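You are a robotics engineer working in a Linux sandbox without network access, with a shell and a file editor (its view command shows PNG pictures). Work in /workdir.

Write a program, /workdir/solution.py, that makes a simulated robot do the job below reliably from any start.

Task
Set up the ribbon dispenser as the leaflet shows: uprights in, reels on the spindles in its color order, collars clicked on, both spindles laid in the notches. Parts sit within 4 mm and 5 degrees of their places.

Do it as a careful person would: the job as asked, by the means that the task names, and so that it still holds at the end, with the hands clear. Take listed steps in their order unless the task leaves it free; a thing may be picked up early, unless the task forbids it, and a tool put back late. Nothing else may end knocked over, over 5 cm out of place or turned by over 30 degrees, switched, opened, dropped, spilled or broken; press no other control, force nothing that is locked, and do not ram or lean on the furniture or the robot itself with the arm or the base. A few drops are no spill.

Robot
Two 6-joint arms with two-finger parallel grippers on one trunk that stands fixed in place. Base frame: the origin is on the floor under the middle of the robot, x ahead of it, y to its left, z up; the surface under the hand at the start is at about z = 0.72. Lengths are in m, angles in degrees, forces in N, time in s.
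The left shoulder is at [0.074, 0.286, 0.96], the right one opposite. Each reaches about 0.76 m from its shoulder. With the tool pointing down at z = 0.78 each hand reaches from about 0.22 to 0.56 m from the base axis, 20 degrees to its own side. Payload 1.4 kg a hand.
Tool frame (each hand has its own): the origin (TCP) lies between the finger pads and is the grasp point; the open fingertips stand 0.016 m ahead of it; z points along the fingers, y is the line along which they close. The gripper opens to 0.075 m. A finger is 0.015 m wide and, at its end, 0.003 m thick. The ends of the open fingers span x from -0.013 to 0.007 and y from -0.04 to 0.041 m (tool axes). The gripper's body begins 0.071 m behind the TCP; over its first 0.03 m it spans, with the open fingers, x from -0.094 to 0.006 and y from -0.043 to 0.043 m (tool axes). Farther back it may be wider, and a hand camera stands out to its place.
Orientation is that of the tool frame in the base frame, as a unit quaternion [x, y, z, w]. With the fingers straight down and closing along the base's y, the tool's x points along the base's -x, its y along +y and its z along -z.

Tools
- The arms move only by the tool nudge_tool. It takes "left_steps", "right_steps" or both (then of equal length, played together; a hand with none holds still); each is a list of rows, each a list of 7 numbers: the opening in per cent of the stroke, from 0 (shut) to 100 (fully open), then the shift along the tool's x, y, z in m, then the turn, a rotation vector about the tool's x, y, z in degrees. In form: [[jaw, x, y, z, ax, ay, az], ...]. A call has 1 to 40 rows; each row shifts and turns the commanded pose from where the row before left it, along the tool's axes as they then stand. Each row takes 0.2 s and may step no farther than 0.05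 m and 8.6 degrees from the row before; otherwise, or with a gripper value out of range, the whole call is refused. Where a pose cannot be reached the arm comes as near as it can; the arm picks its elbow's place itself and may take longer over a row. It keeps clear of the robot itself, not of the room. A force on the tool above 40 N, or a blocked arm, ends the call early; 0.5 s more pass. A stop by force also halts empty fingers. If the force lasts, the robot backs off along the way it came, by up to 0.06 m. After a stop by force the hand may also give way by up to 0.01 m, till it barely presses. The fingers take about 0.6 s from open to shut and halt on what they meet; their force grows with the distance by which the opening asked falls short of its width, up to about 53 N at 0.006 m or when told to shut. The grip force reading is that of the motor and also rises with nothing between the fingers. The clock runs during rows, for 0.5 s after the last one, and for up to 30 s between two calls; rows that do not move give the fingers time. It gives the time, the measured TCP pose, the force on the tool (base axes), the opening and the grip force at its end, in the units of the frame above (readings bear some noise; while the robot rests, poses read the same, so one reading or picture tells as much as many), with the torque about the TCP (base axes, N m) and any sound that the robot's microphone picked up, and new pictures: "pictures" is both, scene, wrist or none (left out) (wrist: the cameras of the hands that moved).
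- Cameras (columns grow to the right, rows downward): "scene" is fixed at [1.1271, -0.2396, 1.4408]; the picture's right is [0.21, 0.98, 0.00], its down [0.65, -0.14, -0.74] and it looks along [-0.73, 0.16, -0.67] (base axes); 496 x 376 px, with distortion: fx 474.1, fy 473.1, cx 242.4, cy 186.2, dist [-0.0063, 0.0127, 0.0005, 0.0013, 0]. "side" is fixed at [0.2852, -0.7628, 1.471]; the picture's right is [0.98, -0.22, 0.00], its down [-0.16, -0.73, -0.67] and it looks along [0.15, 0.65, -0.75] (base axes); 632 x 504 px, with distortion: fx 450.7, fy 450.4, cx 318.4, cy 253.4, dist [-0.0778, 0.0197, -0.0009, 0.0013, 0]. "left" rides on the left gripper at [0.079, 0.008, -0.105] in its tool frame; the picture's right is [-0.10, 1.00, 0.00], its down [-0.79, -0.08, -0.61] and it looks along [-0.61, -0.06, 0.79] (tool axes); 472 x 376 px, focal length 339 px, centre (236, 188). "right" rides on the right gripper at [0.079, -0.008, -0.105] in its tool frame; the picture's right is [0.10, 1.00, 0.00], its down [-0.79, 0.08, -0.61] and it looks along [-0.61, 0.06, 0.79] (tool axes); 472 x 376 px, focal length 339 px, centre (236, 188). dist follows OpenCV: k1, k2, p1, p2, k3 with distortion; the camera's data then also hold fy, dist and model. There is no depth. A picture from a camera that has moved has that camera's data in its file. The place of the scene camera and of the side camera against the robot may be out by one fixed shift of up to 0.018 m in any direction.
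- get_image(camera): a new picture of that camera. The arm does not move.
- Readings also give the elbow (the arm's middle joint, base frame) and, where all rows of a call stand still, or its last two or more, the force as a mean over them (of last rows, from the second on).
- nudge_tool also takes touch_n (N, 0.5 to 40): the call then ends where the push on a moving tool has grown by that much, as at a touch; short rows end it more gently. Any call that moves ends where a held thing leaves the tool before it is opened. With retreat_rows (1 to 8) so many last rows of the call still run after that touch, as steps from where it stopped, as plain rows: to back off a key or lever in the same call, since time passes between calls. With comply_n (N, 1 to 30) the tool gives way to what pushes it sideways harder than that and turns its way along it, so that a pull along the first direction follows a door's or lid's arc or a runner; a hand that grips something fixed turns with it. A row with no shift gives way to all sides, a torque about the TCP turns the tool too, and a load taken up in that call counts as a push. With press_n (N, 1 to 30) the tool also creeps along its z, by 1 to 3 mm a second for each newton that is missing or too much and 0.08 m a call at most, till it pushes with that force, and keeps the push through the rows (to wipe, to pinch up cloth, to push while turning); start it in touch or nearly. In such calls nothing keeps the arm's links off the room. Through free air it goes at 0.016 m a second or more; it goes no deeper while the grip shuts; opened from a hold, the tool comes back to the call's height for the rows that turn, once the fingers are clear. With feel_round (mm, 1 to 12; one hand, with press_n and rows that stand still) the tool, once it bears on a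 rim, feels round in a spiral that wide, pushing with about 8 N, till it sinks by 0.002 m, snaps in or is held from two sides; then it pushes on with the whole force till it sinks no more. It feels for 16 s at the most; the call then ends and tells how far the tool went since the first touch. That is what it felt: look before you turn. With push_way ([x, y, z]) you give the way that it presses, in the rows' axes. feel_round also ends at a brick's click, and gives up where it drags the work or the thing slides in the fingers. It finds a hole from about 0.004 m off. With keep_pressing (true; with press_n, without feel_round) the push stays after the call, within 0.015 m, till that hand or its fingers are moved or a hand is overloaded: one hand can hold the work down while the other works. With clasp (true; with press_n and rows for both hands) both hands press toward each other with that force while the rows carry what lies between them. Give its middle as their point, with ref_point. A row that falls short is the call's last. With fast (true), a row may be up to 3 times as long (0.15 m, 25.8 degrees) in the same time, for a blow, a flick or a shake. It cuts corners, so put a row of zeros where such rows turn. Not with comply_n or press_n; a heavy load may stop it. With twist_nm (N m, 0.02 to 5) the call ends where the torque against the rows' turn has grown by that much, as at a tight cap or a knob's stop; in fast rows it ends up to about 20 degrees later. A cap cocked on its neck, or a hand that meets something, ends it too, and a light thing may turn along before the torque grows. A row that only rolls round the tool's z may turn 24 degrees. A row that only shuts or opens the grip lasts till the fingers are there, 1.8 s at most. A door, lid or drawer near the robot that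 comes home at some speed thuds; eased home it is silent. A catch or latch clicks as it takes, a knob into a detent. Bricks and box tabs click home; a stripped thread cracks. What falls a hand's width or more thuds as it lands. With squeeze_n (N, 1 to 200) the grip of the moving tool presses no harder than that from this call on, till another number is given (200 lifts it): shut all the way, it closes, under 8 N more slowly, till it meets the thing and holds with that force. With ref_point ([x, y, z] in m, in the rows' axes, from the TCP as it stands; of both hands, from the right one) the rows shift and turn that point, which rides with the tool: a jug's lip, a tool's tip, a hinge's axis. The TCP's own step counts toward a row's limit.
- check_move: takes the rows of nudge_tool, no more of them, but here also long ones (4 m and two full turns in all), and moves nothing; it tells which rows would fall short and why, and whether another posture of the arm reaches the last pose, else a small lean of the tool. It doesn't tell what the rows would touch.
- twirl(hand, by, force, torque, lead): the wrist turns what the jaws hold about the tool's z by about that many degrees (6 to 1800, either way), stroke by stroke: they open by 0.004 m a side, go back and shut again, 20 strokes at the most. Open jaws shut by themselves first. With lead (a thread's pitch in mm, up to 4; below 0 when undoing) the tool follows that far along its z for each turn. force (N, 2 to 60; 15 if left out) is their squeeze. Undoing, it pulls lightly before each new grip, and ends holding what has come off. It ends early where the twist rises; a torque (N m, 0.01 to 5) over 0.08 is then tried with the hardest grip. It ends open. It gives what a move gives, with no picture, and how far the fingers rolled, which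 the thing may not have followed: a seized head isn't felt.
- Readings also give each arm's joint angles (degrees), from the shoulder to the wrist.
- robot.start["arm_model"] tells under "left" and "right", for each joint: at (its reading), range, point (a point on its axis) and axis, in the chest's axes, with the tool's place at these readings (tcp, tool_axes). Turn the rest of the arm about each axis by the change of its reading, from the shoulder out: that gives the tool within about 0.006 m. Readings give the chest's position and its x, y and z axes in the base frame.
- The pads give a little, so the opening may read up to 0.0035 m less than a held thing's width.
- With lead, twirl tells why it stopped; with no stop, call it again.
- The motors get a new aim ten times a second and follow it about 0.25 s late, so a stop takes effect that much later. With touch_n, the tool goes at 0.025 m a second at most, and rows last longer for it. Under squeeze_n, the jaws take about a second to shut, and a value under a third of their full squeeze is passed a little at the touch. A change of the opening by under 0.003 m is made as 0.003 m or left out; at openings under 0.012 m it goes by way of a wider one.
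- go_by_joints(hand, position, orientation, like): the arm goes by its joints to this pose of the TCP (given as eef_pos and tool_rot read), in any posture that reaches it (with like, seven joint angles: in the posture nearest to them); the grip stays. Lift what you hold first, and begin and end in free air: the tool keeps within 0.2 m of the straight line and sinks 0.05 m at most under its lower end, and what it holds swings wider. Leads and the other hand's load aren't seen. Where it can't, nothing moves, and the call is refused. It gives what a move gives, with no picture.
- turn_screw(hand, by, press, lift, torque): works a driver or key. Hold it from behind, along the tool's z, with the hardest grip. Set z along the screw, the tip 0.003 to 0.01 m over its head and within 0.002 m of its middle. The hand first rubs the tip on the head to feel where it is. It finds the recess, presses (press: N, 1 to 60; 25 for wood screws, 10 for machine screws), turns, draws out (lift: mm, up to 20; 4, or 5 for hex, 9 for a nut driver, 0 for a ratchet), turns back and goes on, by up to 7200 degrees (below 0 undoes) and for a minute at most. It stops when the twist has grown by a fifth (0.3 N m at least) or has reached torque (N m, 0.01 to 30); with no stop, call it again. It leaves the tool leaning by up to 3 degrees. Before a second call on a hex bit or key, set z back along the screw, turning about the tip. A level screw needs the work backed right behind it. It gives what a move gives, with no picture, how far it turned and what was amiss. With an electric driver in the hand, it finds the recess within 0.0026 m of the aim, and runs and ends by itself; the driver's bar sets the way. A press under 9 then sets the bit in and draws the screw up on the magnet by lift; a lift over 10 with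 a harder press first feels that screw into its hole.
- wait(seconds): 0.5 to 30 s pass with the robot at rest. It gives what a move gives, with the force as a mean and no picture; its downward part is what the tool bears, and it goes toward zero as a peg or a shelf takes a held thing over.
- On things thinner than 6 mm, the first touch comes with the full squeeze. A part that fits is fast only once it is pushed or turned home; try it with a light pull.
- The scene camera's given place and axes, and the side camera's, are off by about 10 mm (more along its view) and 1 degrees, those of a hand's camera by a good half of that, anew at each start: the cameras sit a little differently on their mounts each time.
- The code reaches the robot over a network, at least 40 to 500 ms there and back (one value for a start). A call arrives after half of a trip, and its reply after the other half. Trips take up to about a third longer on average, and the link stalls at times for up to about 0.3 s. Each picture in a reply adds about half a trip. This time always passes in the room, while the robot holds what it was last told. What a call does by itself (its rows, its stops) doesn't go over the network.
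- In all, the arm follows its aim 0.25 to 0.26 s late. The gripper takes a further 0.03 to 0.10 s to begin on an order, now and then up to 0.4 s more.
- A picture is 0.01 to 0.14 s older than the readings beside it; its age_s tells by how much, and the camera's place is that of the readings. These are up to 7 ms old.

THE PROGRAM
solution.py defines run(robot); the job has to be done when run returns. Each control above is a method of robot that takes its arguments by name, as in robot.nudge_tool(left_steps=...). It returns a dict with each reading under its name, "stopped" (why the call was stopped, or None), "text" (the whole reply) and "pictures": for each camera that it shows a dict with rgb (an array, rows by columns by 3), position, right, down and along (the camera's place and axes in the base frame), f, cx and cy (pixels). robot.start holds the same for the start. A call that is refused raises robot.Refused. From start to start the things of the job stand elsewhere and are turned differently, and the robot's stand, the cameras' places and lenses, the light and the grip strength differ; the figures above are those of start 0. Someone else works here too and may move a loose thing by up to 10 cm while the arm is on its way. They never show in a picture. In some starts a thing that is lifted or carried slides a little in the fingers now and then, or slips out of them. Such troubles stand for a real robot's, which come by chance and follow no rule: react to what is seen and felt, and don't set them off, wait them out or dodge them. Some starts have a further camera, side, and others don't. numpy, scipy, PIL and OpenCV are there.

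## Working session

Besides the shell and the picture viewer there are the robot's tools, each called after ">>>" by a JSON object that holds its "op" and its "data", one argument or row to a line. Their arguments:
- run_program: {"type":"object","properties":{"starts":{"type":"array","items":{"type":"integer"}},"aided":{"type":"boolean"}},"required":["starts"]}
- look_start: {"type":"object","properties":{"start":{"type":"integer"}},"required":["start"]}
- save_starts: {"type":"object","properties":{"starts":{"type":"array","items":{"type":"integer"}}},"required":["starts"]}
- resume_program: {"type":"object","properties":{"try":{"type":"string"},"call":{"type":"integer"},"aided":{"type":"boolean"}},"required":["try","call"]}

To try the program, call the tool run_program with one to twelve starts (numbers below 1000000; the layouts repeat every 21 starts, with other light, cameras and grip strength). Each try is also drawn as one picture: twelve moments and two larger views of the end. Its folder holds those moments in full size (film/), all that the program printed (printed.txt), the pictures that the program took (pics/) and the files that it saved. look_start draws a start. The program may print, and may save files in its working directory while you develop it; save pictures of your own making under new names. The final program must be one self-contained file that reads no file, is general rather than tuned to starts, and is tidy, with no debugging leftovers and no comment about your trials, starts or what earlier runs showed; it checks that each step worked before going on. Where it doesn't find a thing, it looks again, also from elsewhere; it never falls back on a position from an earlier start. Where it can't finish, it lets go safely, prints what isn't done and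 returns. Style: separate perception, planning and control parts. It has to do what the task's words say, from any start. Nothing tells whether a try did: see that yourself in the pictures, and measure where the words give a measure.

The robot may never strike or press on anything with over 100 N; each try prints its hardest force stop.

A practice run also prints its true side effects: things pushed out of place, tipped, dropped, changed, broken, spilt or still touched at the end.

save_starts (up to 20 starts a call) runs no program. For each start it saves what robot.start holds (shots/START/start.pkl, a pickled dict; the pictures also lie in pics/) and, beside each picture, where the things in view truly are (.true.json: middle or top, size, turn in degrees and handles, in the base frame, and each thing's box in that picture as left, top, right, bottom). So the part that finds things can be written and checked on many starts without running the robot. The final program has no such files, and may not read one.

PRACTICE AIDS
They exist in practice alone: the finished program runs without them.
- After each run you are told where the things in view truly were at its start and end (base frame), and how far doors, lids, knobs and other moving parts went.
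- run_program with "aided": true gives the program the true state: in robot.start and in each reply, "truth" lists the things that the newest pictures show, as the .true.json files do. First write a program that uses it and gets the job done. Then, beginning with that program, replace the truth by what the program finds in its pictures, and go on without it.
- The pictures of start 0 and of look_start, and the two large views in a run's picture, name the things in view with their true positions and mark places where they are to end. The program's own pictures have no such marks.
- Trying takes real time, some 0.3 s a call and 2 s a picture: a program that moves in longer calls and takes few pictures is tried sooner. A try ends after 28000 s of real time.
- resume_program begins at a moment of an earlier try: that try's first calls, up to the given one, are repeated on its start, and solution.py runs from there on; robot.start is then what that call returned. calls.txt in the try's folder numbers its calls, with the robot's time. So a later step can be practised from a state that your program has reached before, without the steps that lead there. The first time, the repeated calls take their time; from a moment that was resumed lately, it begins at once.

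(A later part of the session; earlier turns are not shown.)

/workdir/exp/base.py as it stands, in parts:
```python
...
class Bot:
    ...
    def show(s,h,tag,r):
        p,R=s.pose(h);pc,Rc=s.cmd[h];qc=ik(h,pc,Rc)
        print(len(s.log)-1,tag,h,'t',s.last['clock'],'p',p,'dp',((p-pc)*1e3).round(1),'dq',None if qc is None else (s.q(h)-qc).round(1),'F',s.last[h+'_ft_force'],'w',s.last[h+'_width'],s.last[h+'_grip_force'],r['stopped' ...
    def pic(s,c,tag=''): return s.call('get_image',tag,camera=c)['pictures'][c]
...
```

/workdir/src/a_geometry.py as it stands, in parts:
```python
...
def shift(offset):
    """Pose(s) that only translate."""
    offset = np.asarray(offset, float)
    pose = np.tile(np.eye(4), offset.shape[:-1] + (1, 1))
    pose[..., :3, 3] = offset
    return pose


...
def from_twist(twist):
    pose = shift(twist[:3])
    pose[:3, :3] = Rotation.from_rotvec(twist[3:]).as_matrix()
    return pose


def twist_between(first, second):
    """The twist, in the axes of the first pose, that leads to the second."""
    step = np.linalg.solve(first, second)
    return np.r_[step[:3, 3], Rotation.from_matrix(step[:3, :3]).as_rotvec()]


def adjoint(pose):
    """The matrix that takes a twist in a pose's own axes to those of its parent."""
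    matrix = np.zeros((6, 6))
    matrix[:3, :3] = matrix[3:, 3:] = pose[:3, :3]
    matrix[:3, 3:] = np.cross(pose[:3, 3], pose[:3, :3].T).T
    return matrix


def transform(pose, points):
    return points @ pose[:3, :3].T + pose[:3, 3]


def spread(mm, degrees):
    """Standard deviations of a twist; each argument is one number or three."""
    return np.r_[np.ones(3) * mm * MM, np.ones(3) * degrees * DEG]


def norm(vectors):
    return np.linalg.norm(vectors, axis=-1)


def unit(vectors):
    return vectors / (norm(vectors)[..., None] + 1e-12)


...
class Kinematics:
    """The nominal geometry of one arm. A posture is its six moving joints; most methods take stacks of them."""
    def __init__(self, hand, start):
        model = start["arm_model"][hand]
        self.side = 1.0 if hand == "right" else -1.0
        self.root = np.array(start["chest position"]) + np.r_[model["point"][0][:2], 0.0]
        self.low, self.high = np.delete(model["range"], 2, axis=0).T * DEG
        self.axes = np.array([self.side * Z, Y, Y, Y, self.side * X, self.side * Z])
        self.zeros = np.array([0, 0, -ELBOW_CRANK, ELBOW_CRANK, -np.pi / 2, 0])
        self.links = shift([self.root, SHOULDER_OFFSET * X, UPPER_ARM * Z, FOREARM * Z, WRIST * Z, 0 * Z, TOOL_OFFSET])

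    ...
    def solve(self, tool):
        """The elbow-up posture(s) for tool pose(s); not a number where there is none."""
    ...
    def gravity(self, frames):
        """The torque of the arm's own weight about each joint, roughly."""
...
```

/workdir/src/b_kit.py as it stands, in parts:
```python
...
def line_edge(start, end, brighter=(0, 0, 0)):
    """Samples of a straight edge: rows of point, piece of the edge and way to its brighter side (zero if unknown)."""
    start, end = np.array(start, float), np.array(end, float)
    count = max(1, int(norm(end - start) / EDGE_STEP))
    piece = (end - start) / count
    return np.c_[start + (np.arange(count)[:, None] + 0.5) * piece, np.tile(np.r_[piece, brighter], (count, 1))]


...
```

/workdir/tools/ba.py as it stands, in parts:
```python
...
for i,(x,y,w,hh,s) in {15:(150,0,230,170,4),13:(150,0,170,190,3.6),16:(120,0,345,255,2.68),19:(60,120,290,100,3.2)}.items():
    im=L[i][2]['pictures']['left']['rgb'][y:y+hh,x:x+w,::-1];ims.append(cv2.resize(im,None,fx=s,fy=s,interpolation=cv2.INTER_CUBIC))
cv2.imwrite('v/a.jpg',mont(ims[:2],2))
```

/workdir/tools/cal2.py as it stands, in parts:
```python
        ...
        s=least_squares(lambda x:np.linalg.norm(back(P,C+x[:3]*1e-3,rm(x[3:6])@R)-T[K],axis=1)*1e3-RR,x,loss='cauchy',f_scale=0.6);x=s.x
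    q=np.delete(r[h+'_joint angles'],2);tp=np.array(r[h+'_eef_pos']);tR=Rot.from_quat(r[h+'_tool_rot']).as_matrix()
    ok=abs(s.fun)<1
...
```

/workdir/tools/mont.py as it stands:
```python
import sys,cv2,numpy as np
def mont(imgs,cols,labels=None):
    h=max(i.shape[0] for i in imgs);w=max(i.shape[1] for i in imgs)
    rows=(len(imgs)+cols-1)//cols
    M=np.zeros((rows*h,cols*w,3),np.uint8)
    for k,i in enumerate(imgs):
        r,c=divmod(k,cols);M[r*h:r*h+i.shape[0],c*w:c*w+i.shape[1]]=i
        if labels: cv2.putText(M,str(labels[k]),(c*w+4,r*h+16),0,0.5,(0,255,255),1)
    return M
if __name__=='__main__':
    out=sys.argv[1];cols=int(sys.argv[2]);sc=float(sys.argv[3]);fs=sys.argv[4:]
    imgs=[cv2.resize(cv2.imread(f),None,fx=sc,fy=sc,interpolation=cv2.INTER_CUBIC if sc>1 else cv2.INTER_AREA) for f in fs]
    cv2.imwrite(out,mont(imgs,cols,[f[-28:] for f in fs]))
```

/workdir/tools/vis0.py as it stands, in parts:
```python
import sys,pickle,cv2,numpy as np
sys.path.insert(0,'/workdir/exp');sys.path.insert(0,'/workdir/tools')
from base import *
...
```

View /workdir/v/a.jpg

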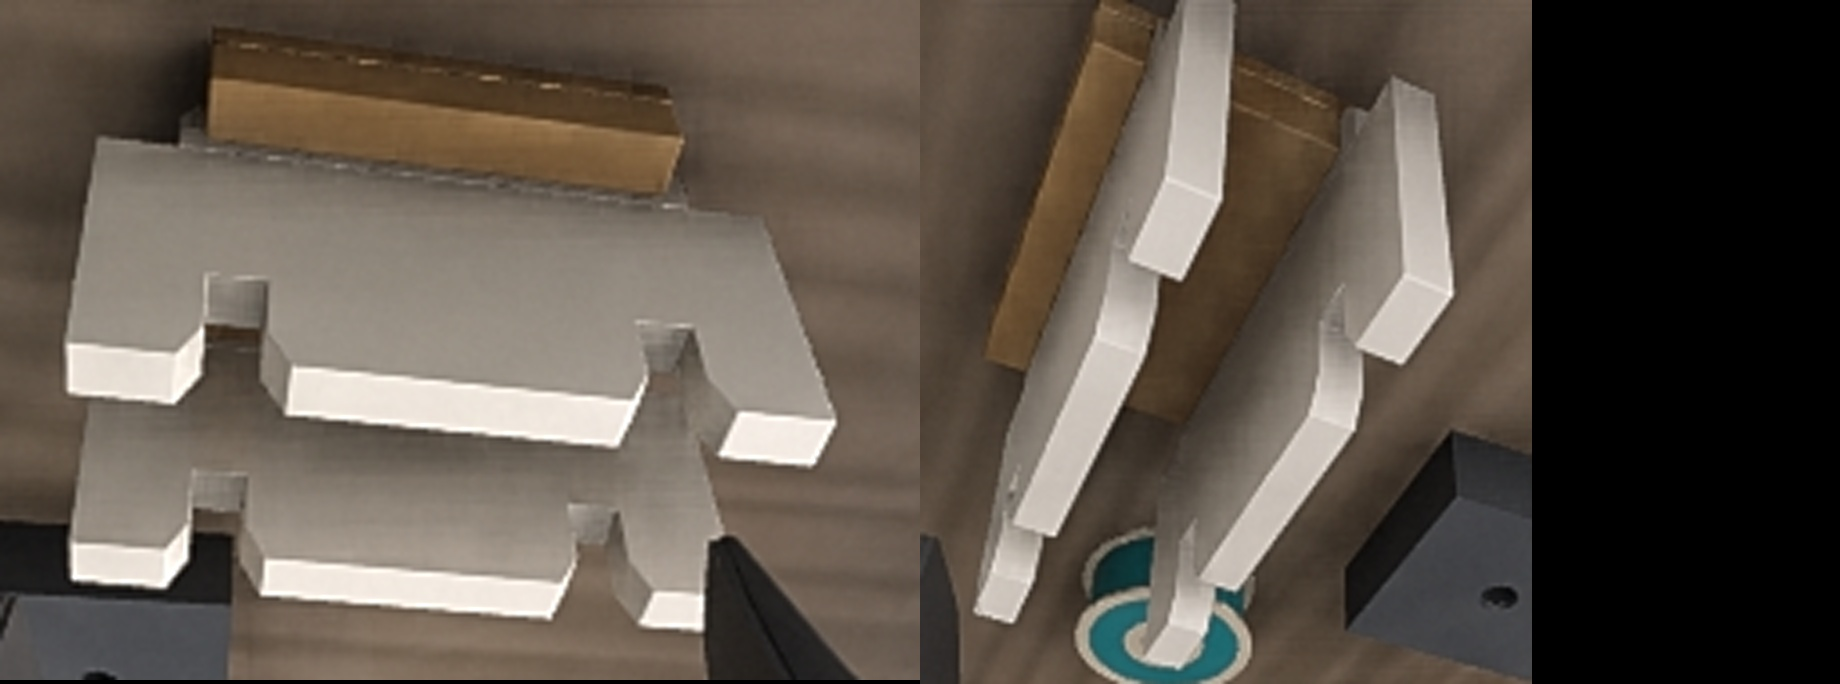

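```bash
cd /workdir; cat > src/c_estimate.py <<'E'
# ======================================================================================================================
# Perception: one estimate of the arms' errors, the cameras' places and the parts' poses
# ======================================================================================================================

class Estimate:
    """The joint uncertainty of all that is estimated, kept by a Kalman filter. Each owner keeps its own mean."""

    def __init__(self):
        self.cov = np.zeros((0, 0))
        self.owners = []

    def enrol(self, owner, sigmas):
        known = len(self.cov)
        self.cov = np.pad(self.cov, (0, len(sigmas)))
        self.owners.append(owner)
        span = slice(known, len(self.cov))
        self.forget(span, sigmas)
        return span

    def forget(self, span, sigmas):
        self.cov[span] = self.cov[:, span] = 0
        self.cov[span, span] = np.diag(np.square(sigmas))

    def widen(self, span, block):
        """A Jacobian with respect to one owner's errors as one with respect to all."""
        full = np.zeros((6, len(self.cov)))
        full[:, span] = block
        return full

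    def update(self, jacobian, residual, noise):
        gain = self.cov @ jacobian.T @ inverse(jacobian @ self.cov @ jacobian.T + noise)
        keep = np.eye(len(self.cov)) - gain @ jacobian
        self.cov = keep @ self.cov @ keep.T + gain @ noise @ gain.T
        step = gain @ residual
        for owner in self.owners:
            owner.correct(step[owner.span])


class Stance:
    """What an arm reads at one moment; slack tells to which side its first joint's play hangs."""

    def __init__(self, hand, reply, slack):
        self.posture = np.delete(reply[hand + "_joint angles"], 2) * DEG
        self.tool = shift(reply[hand + "_eef_pos"])
        self.tool[:3, :3] = Rotation.from_quat(reply[hand + "_tool_rot"]).as_matrix()
        self.opening = reply[hand + "_width"]
        self.force = np.array(reply[hand + "_ft_force"])
        self.slack = slack


class Arm:
    """Where an arm truly is. Its errors: a twist for each link; sag, play and a passing drift for each joint."""

    SAG, PLAY, DRIFT = slice(42, 48), slice(48, 54), slice(54, 60)
    DRIFT_SIZE = np.array([0.06, 0.05, 0.07, 0.1, 0.1, 0.12]) * DEG

    def __init__(self, hand, start, estimate):
        self.hand, self.estimate = hand, estimate
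        self.model = Kinematics(hand, start)
        self.stance = Stance(hand, start, 0.0)
        self.errors = np.r_[np.zeros(42), [0, 0.05, 0.05, 0.2, 0.2, 0.2], np.full(6, 0.12), np.zeros(6)] * DEG
        links = [spread(0.7 if joint else 4, 0.45 + np.abs(axis) * zero_error)
                 for joint, (axis, zero_error) in enumerate(zip(self.model.axes, (0.7, 0.4, 0.4, 1.5, 2, 2)))]
        self.sigmas = np.concatenate(links + [spread(0.8, 0.5), np.array([0, 0.04, 0.05, 0.2, 0.3, 0.3]) * DEG,
                                              np.full(6, 0.06 * DEG), self.DRIFT_SIZE])
        self.span = estimate.enrol(self, self.sigmas)
        self.mount = inverse(self.stance.tool) @ given_pose(start["pictures"][hand])

    def correct(self, step):
        self.errors = self.errors + step

    def read(self, reply):
        stance = Stance(self.hand, reply, self.stance.slack)
        travel = stance.posture - self.stance.posture
        stance.slack = np.clip(stance.slack - travel[0] / (0.15 * DEG), -1, 1)
        self.stance = stance
        self.fade_drift(np.exp(-norm(travel) / (40 * DEG)))

    def fade_drift(self, kept):
        drift = np.arange(self.span.start, self.span.stop)[self.DRIFT]
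        self.errors[self.DRIFT] *= kept
        self.estimate.cov[drift] *= kept
        self.estimate.cov[:, drift] *= kept
        self.estimate.cov[drift, drift] += (1 - kept ** 2) * self.DRIFT_SIZE ** 2

    def loads(self, posture, slack):
        """Each joint's torque, and the side to which its play hangs."""
        torques = self.model.gravity(self.model.frames(posture))
        return torques, np.r_[slack, np.tanh(torques[1:] / [0.3, 0.3, 0.1, 0.08, 0.02])]

    def true_frames(self, posture, slack):
        torques, sides = self.loads(posture, slack)
        links = self.model.links @ np.array([from_twist(twist) for twist in self.errors[:42].reshape(7, 6)])
        bent = posture + self.errors[self.SAG] * torques + self.errors[self.PLAY] * sides + self.errors[self.DRIFT]
        return self.model.frames(bent, links), links

    def pose(self, stance=None):
        """The tool's true pose."""
        stance = stance or self.stance
        frames, _ = self.true_frames(stance.posture, stance.slack)
        return frames[6] @ inverse(self.model.tool(stance.posture)) @ stance.tool

    def jacobian(self, stance=None):
        stance = stance or self.stance
        frames, links = self.true_frames(stance.posture, stance.slack)
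        seats = [adjoint(before @ link) for before, link in zip([np.eye(4), *frames[:6]], links)]
        joints = np.array([seat[:, 3:] @ axis for seat, axis in zip(seats, self.model.axes)]).T
        torques, sides = self.loads(stance.posture, stance.slack)
        return self.estimate.widen(self.span, np.hstack(seats + [joints * torques, joints * sides, joints]))

    def zero_errors(self):
        """By about how much each joint stands beyond its reading."""
        return np.sum(self.errors[:36].reshape(6, 6)[:, 3:] * self.model.axes, axis=1)

    def reading_for(self, tool, slack=0.0):
        """The posture that the motors read when the tool truly has this pose."""
        posture = self.model.solve(tool) - self.zero_errors()
        for _ in range(3):
            frames, _ = self.true_frames(posture, slack)
            joints = np.array([adjoint(inverse(frames[6]) @ frame)[:, 3:] @ axis
                               for frame, axis in zip(frames, self.model.axes)]).T
            error = twist_between(frames[6], tool)
            posture = posture + np.linalg.solve(joints.T @ joints + 1e-5 * np.eye(6), joints.T @ error)
        return posture


class Placed:
    """Something with an uncertain pose on its parent: a hand, another thing, or (None) the room."""

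    def __init__(self, estimate, pose, sigmas):
        self.estimate, self.parent, self.local = estimate, None, pose
        self.sigmas = sigmas
        self.span = estimate.enrol(self, sigmas)

    def correct(self, step):
        self.local = self.local @ from_twist(step)

    def place(self, local, sigmas, parent=None):
        self.parent, self.local, self.sigmas = parent, local, sigmas
        self.estimate.forget(self.span, sigmas)

    def loosen(self, sigmas):
        self.estimate.cov[self.span, self.span] += np.diag(np.square(sigmas))

    def pose(self, stance=None):
        return self.parent.pose(stance) @ self.local if self.parent else self.local

    def jacobian(self, stance=None):
        own = self.estimate.widen(self.span, adjoint(self.pose(stance)))
        return own + self.parent.jacobian(stance) if self.parent else own

    def rests_on(self, other):
        return self is other or self.parent is other or (isinstance(self.parent, Placed) and self.parent.rests_on(other))


class Thing(Placed):
    """A part of the kit."""

    def __init__(self, estimate, name, shape, pose, sigmas):
        super().__init__(estimate, pose, sigmas)
        self.name, self.shape = name, shape

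    def middle(self):
        return transform(self.pose(), self.shape.middle)

    def solids(self):
        return self.shape.solids @ inverse(self.pose())


# ======================================================================================================================
# Perception: pictures, and fitting a shape's edges to them
# ======================================================================================================================

# Brightness and two colour differences, from red, green and blue.
OPPONENTS = np.array([[0.33, 0.8, -0.45], [0.34, 0.0, 0.9], [0.33, -0.8, -0.45]], np.float32)


def given_pose(picture):
    pose = shift(picture["position"])
    pose[:3, :3] = Rotation.from_matrix(np.c_[picture["right"], picture["down"], picture["along"]]).as_matrix()
    return pose


def sample(image, pixels, method=cv2.INTER_LINEAR, border=cv2.BORDER_REPLICATE):
    pixels = np.clip(pixels, -1e4, 1e4).astype(np.float32)
    return cv2.remap(image, pixels[..., 0], pixels[..., 1], method, borderMode=border)


class View:
    """One picture, with the camera that took it: a hand's, or one that is fixed in the room."""

    def __init__(self, picture, camera, arms):
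        self.camera = camera
        self.stance = camera.stance if camera in arms else None
        self.rgb = np.ascontiguousarray(picture["rgb"])
        self.channels = cv2.GaussianBlur(self.rgb.astype(np.float32), (0, 0), 0.6) @ OPPONENTS
        self.focal = np.array([picture["f"], picture.get("fy", picture["f"])])
        self.centre = np.array([picture["cx"], picture["cy"]]) - 0.5
        self.distortion = picture.get("dist")
        self.open = np.ones(self.rgb.shape[:2], np.uint8)
        self.open[:3] = self.open[-3:] = self.open[:, :3] = self.open[:, -3:] = 0

    def pose(self):
        return self.camera.pose(self.stance) @ self.camera.mount if self.stance else self.camera.pose()

    def jacobian(self):
        return self.camera.jacobian(self.stance)

    def project(self, points):
        """Pixels of points given in the camera's frame; far outside the picture for those that it cannot see."""
        flat = np.clip(points[..., :2] / np.maximum(points[..., 2:], 1e-6), -50, 50)
        if self.distortion is not None:
            k1, k2, p1, p2, k3 = self.distortion
            x, y = flat[..., 0], flat[..., 1]
            square = x * x + y * y
            radial = 1 + square * (k1 + square * (k2 + square * k3))
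            bent = np.stack([x * radial + 2 * p1 * x * y + p2 * (square + 2 * x * x),
                             y * radial + 2 * p2 * x * y + p1 * (square + 2 * y * y)], axis=-1)
            flat = np.where(square[..., None] < 1.3, bent, flat)
        return flat * self.focal + self.centre

    def pixels(self, points):
        return self.project(transform(inverse(self.pose()), points))

    def shows(self, pixels):
        return sample(self.open, pixels, cv2.INTER_NEAREST, cv2.BORDER_CONSTANT) > 0

    def mask_robot(self, arms):
        """Mark the pixels that show the robot."""
        for arm in arms:
            if arm is self.camera:
                self.mask_fingers()
                continue
            balls = arm.model.balls(arm.stance.opening)
            frames = (inverse(self.pose()) @ arm.true_frames(arm.stance.posture, 0.0)[0])[balls[:, 0].astype(int)]
            centres = np.einsum("nab,nb->na", frames[:, :3, :3], balls[:, 1:4]) + frames[:, :3, 3]
            for centre, pixel, radius in zip(centres, self.project(centres), balls[:, 4]):
                if centre[2] > 0.5 * norm(centre):
                    size = (radius + 3 * MM) * self.focal[0] * norm(centre) / centre[2] ** 2
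                    cv2.circle(self.open, (int(pixel[0]), int(pixel[1])), int(size) + 2, 0, -1)

    def mask_fingers(self):
        root = np.array([[-60, 0, -75], [6.5, 0, -85], [6.5, 27, -85], [6.5, 27, -61]]) * MM
        finger = np.r_[FINGER_OUTLINE, root] + self.stance.opening / 2 * Y
        rail = np.array([[6.5, -65, -58], [6.5, 65, -58], [6.5, 65, -100], [6.5, -65, -100]]) * MM
        for outline in (finger, finger * [1, -1, 1], rail):
            corners = self.project(transform(inverse(self.camera.mount), outline)).round().astype(np.int32)
            cv2.fillPoly(self.open, [corners], 0)
            cv2.polylines(self.open, [corners], True, 0, 7)

    def edge_strength(self, pixels, normals, signs, offsets):
        """How strong an edge is at each offset (half a pixel apart) along each normal, from 0 up."""
        offsets = np.r_[offsets[0] - [1, 0.5], offsets, offsets[-1] + [0.5, 1]]
        line = pixels[:, None] + normals[:, None] * offsets[:, None]
        along = (normals[:, ::-1] * [1, -1])[:, None]
        profiles = sum(sample(self.channels, line + along * aside, cv2.INTER_CUBIC) for aside in (-1, 0, 1)) / 3
        slope = (profiles[:, 4:] + profiles[:, 3:-1] - profiles[:, 1:-3] - profiles[:, :-4]) / 2
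        strength = norm(slope) / (profiles[..., 0].mean(axis=1, keepdims=True) + 40)
        wrong_way = slope[..., 0] * signs[:, None] < 0
        return strength * np.where(wrong_way, 0.1, 1) * self.shows(line[:, 2:-2])


def hidden(eye, points, solids):
    """Which points have one of the solids between them and the eye."""
    if not len(solids):
        return np.zeros(len(points), bool)
    at_eye = solids[..., :3] @ eye + solids[..., 3] + 0.25 * MM
    at_points = np.einsum("sfa,na->nsf", solids[..., :3], points) + solids[..., 3] + 0.25 * MM
    crossing = at_eye / np.where(at_eye == at_points, 1e-12, at_eye - at_points)
    entry = np.where(at_eye >= at_points, crossing, 0).max(axis=-1).clip(min=0)
    leaving = np.where(at_eye < at_points, crossing, 1).min(axis=-1).clip(max=1)
    return (entry < leaving).any(axis=-1)


class EdgeFit:
    """Fits a shape's pose in a camera's frame to the edges in its picture.

    Afterwards, amount tells how much of the shape's edges should show (in pairs of pixels), share how many of those
    were found, and information how well they fix the pose.
    """

    FAINT = 0.03

    def __init__(self, view, shape, pose, cov, screens=()):
        self.view, self.shape, self.screens = view, shape, screens
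        self.prior, self.cov = pose, cov + np.diag(spread(0.02, 0.02) ** 2)
        self.pose, self.information, self.share, self.amount = pose, np.zeros((6, 6)), 0.0, 0.0
        for width in (1.0, 0.4, 0.2):
            if self.linearise():
                self.search(width)
        for reach in (2.5, 2.0, 2.0):
            if self.linearise():
                self.refine(reach)

    def linearise(self):
        """Find the visible edges, and how each moves across itself with the pose."""
        eye = inverse(self.pose)[:3, 3]
        edges = self.shape.edges(eye)
        edges = edges[self.view.shows(self.view.project(transform(self.pose, edges[None, :, :3])))[0]]
        edges = edges[~hidden(eye, edges[:, :3], self.shape.solids)]
        edges = edges[~hidden(np.zeros(3), transform(self.pose, edges[:, :3]), self.screens)]
        points, small = edges[:, :3], 1e-5
        self.pixels = self.view.project(transform(self.pose, points))

        def flow(motion):
            return (self.view.project(transform(self.pose, points + small * motion)) - self.pixels) / small

        pieces = flow(edges[:, 3:6])
        self.normals = unit(pieces)[:, ::-1] * [1, -1]
        self.weights = np.minimum(norm(pieces) / 2, 1.5)
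        self.signs = np.sign(np.sum(flow(edges[:, 6:]) * self.normals, axis=1))
        motions = [X, Y, Z] + [np.cross(axis, points) for axis in (X, Y, Z)]
        self.slopes = np.array([np.sum(flow(motion) * self.normals, axis=1) for motion in motions]).T
        self.amount = self.weights.sum()
        return len(points) >= 6

    def search(self, width):
        """Move to the pose under which most edges lie, by sampling poses and closing in on the best."""
        cov = self.cov * width ** 2
        reach = min(3 * np.sqrt(np.sum(self.slopes @ cov * self.slopes, axis=1).mean()), 60)
        if reach < 1.5:
            return
        offsets = np.arange(-np.ceil(reach), np.ceil(reach) + 0.1, 0.5)
        strength = self.view.edge_strength(self.pixels, self.normals, self.signs, offsets)
        strength = strength / (strength + 4 * self.FAINT)
        here, stiffness = twist_between(self.prior, self.pose), inverse(self.cov)
        rows, mean, dice = np.arange(len(strength)), np.zeros(6), np.random.default_rng(0)
        for blur in np.geomspace(max(reach / 5, 1.0), 1.0, 7):
            smooth = np.pad(ndimage.gaussian_filter1d(strength, blur, axis=1), ((0, 0), (1, 1)))
            steps = mean + dice.standard_normal((500, 6)) @ np.linalg.cholesky(cov).T
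            columns = np.clip(np.rint((steps @ self.slopes.T - offsets[0]) * 2) + 1, 0, len(offsets) + 1).astype(int)
            scores = smooth[rows, columns] @ self.weights / self.amount
            scores -= 0.002 * np.sum((here + steps) @ stiffness * (here + steps), axis=1)
            best = steps[np.argsort(-scores)[:35]]
            mean, cov = best.mean(axis=0), 1.2 * np.cov(best.T) + 0.05 * cov
        self.pose = self.pose @ from_twist(mean)

    def refine(self, reach):
        """Pull the edges onto the nearest ones in the picture."""
        offsets = np.arange(-reach, reach + 0.1, 0.5)
        strength = self.view.edge_strength(self.pixels, self.normals, self.signs, offsets)
        before, peak, after = strength[:, :-2], strength[:, 1:-1], strength[:, 2:]
        merit = np.sqrt(peak) * np.exp(-0.5 * (offsets[1:-1] / (0.7 * reach)) ** 2)
        merit *= (peak >= before) & (peak > after) & (peak > self.FAINT) & (np.minimum(before, after) > 0)
        pick = np.arange(len(merit)), merit.argmax(axis=1)
        gaps = offsets[1:-1][pick[1]] + 0.25 * (after - before)[pick] / ((2 * peak - before - after)[pick] + 1e-6)
        found = merit[pick] > 0
        gaps = np.where(found, gaps, 0)
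        trust = self.weights * found / (0.35 ** 2 + (0.8 * self.FAINT / (peak[pick] + 1e-6)) ** 2)
        here, stiffness, step = twist_between(self.prior, self.pose), inverse(self.cov), np.zeros(6)
        for scale in (1.5, 1.0, 0.7, 0.6):
            weights = trust / (1 + ((gaps - self.slopes @ step) / scale) ** 2) ** 2
            self.information = self.slopes.T @ (self.slopes * weights[:, None])
            step = np.linalg.solve(self.information + stiffness, self.slopes.T @ (weights * gaps) - stiffness @ here)
        self.share = self.weights @ (found & (np.abs(gaps - self.slopes @ step) < 0.8)) / self.amount
        self.pose = self.pose @ from_twist(step)

    def measurement(self):
        """What the picture alone tells: the twist from the expected pose, and its covariance."""
        stiffness, step = inverse(self.cov), twist_between(self.prior, self.pose)
        noise = inverse(self.information + 0.01 * stiffness)
        sight = inverse(self.pose)[:3, 3] - self.shape.middle
        pixel = norm(sight) / self.view.focal[0]
        bias = np.diag(np.r_[np.full(3, 0.15 * pixel), np.full(3, 0.3 * pixel / self.shape.radius)] ** 2)
        bias[:3, :3] += np.outer(sight, sight) * (0.2 * pixel / self.shape.radius) ** 2
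        return step + noise @ stiffness @ step, 4 * noise + bias


class Fingers:
    """The outline of a gripper's fingers at some opening, as a shape to fit."""

    solids = ()

    def __init__(self, opening):
        self.outlines = [(FINGER_OUTLINE + opening / 2 * Y) * [1, sign, 1] for sign in (1, -1)]

    def edges(self, _):
        edges = []
        for corners, outside in zip(self.outlines, (Y, -Y)):
            for start, end, brighter in zip(corners, corners[1:], (outside, outside, Z, -outside, -outside)):
                edges.append(line_edge(0.92 * start + 0.08 * end, 0.08 * start + 0.92 * end, brighter))
        return np.concatenate(edges)


def find_mount(arm, views):
    """Where a hand's camera truly sits, from pictures of its fingers; None if they did not show clearly."""
    tool = inverse(arm.mount)
    lever = adjoint(arm.mount)
    cov = lever @ np.diag(spread([4.5, 4.5, 8], 0.45) ** 2) @ lever.T
    fits = [EdgeFit(view, Fingers(view.stance.opening), tool, cov) for view in views]
    start = max(fits, key=lambda fit: fit.share).pose
    fits = [EdgeFit(view, Fingers(view.stance.opening), start, 0.05 * cov) for view in views]
    fits = [fit for fit in fits if fit.share > 0.5]
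    if not fits:
        return None
    information = sum(fit.information for fit in fits) + inverse(cov)
    pull = sum(fit.information @ twist_between(start, fit.pose) for fit in fits) + inverse(cov) @ twist_between(start, tool)
    return inverse(start @ from_twist(np.linalg.solve(information, pull)))


E
cat > tools/dv.py <<'E'
import os;os.environ['OPENBLAS_NUM_THREADS']='1'
import sys,glob,pickle,time
sys.path.insert(0,'/workdir/tools')
from mont import mont
def load(parts='abcdefghij',subst={}):
    g={}
    for f in sorted(glob.glob('/workdir/src/[%s]_*.py'%parts)):exec(compile(open(f).read(),f,'exec'),g)
    return g
G=load();globals().update({k:v for k,v in G.items() if not k.startswith('__')})
np.set_printoptions(precision=2,suppress=True,linewidth=170)
def overlay(view,items,sc=2,mask=False):
    im=view.rgb[...,::-1].copy()
    if mask: im[view.open==0]//=2
    im=cv2.resize(im,None,fx=sc,fy=sc,interpolation=cv2.INTER_CUBIC)
    for shape,rel,col in items:
        eye=inverse(rel)[:3,3];e=shape.edges(eye)[:,:3];e=e[~hidden(eye,e,shape.solids)]
        for u,v in (view.project(transform(rel,e))+0.5)*sc:
            if 1<=u<im.shape[1]-1 and 1<=v<im.shape[0]-1: im[int(v-.5):int(v+1.5),int(u-.5):int(u+1.5)]=col
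    return im
E
cat > tools/t2.py <<'E'
from dv import *
V,M,keys=pickle.load(open('tools/fing.pkl','rb'));t=time.time();out=[]
for (r,h),m in zip(keys,M):
    if r.startswith('shots'): st=pickle.load(open(r+'/start.pkl','rb'));reps=[st]
    else: L=pickle.load(open(r+'/log.pkl','rb'));st=L[0][2];reps=[l[2] for l in L if l[0]=='fing'][0:4:2]
    a=Arm(h,st,Estimate());vs=[]
    for rep in reps: a.read(rep);vs.append(View(rep['pictures'][h],a,[a]))
    if 'start8' in r: print([(inverse(v.stance.tool)@given_pose(rep['pictures'][h]))[:3,3]*1e3 for v,rep in zip(vs,reps)])
    mo=find_mount(a,vs)
    if mo is None: print(r,h,'none');continue
    d=mo[:3,3]*1e3-np.array([79.25+.5,-7.75*a.model.side,-104.45-.5])-m[:3];out.append(d)
    if norm(d)>1.3:print(r,h,d,m)
print(np.mean(out,0),np.std(out,0),time.time()-t)
E
python3 tools/t2.py
```

```text
[array([  76.8 ,   -7.95, -101.89]), array([  77.09,   -7.61, -101.41])]
[array([  79.26,    7.65, -104.05]), array([  79.26,    7.65, -104.05])]
[ 0.01  0.04 -0.09] [0.12 0.25 0.14] 2.955517053604126
```

```bash
cd /workdir && ls -R | head -80 && wc -l src/* exp/* tools/*
```

```text
.:
exp
pics
runs
shots
solution.py
src
start0
tools
v

./exp:
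base.py
e1.py
e2.py
e3.py

./pics:

./runs:
003_start9
004_start0
005_start20
005_start4
006_start11
006_start20
006_start3
006_start8

./runs/003_start9:
pics

./runs/003_start9/pics:
000_left.json
000_left.png
000_right.json
000_right.png
000_scene.json
000_scene.png
000_side.json
000_side.png

./runs/004_start0:
calls.txt
film
film.png
log.pkl
pics
printed.txt
solution.py

./runs/004_start0/film:
00_0s.png
01_6s.png
02_6s.png
03_11s.png
04_17s.png
05_17s.png
06_22s.png
07_22s.png
08_30s.png
09_32s.png
10_32s.png
11_36s.png

./runs/004_start0/pics:
000_left.json
000_left.png
000_right.json
000_right.png
000_scene.json
000_scene.png
000_side.json
000_side.png
033_right.json
033_right.png
034_right.json
034_right.png
036_right.json
  184 src/a_geometry.py
  143 src/b_kit.py
  400 src/c_estimate.py
   59 exp/base.py
   22 exp/e1.py
   17 exp/e2.py
   23 exp/e3.py
    7 tools/ba.py
   22 tools/cal0.py
   40 tools/cal1.py
   43 tools/cal2.py
   21 tools/cal3.py
   15 tools/cal4.py
   19 tools/dv.py
   16 tools/fing.pkl
   52 tools/fing.py
   15 tools/km.py
   16 tools/leaf.py
   13 tools/mont.py
    6 tools/show.py
   10 tools/t1.py
   13 tools/t2.py
   16 tools/truth.py
   40 tools/vis0.py
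 1212 total
```

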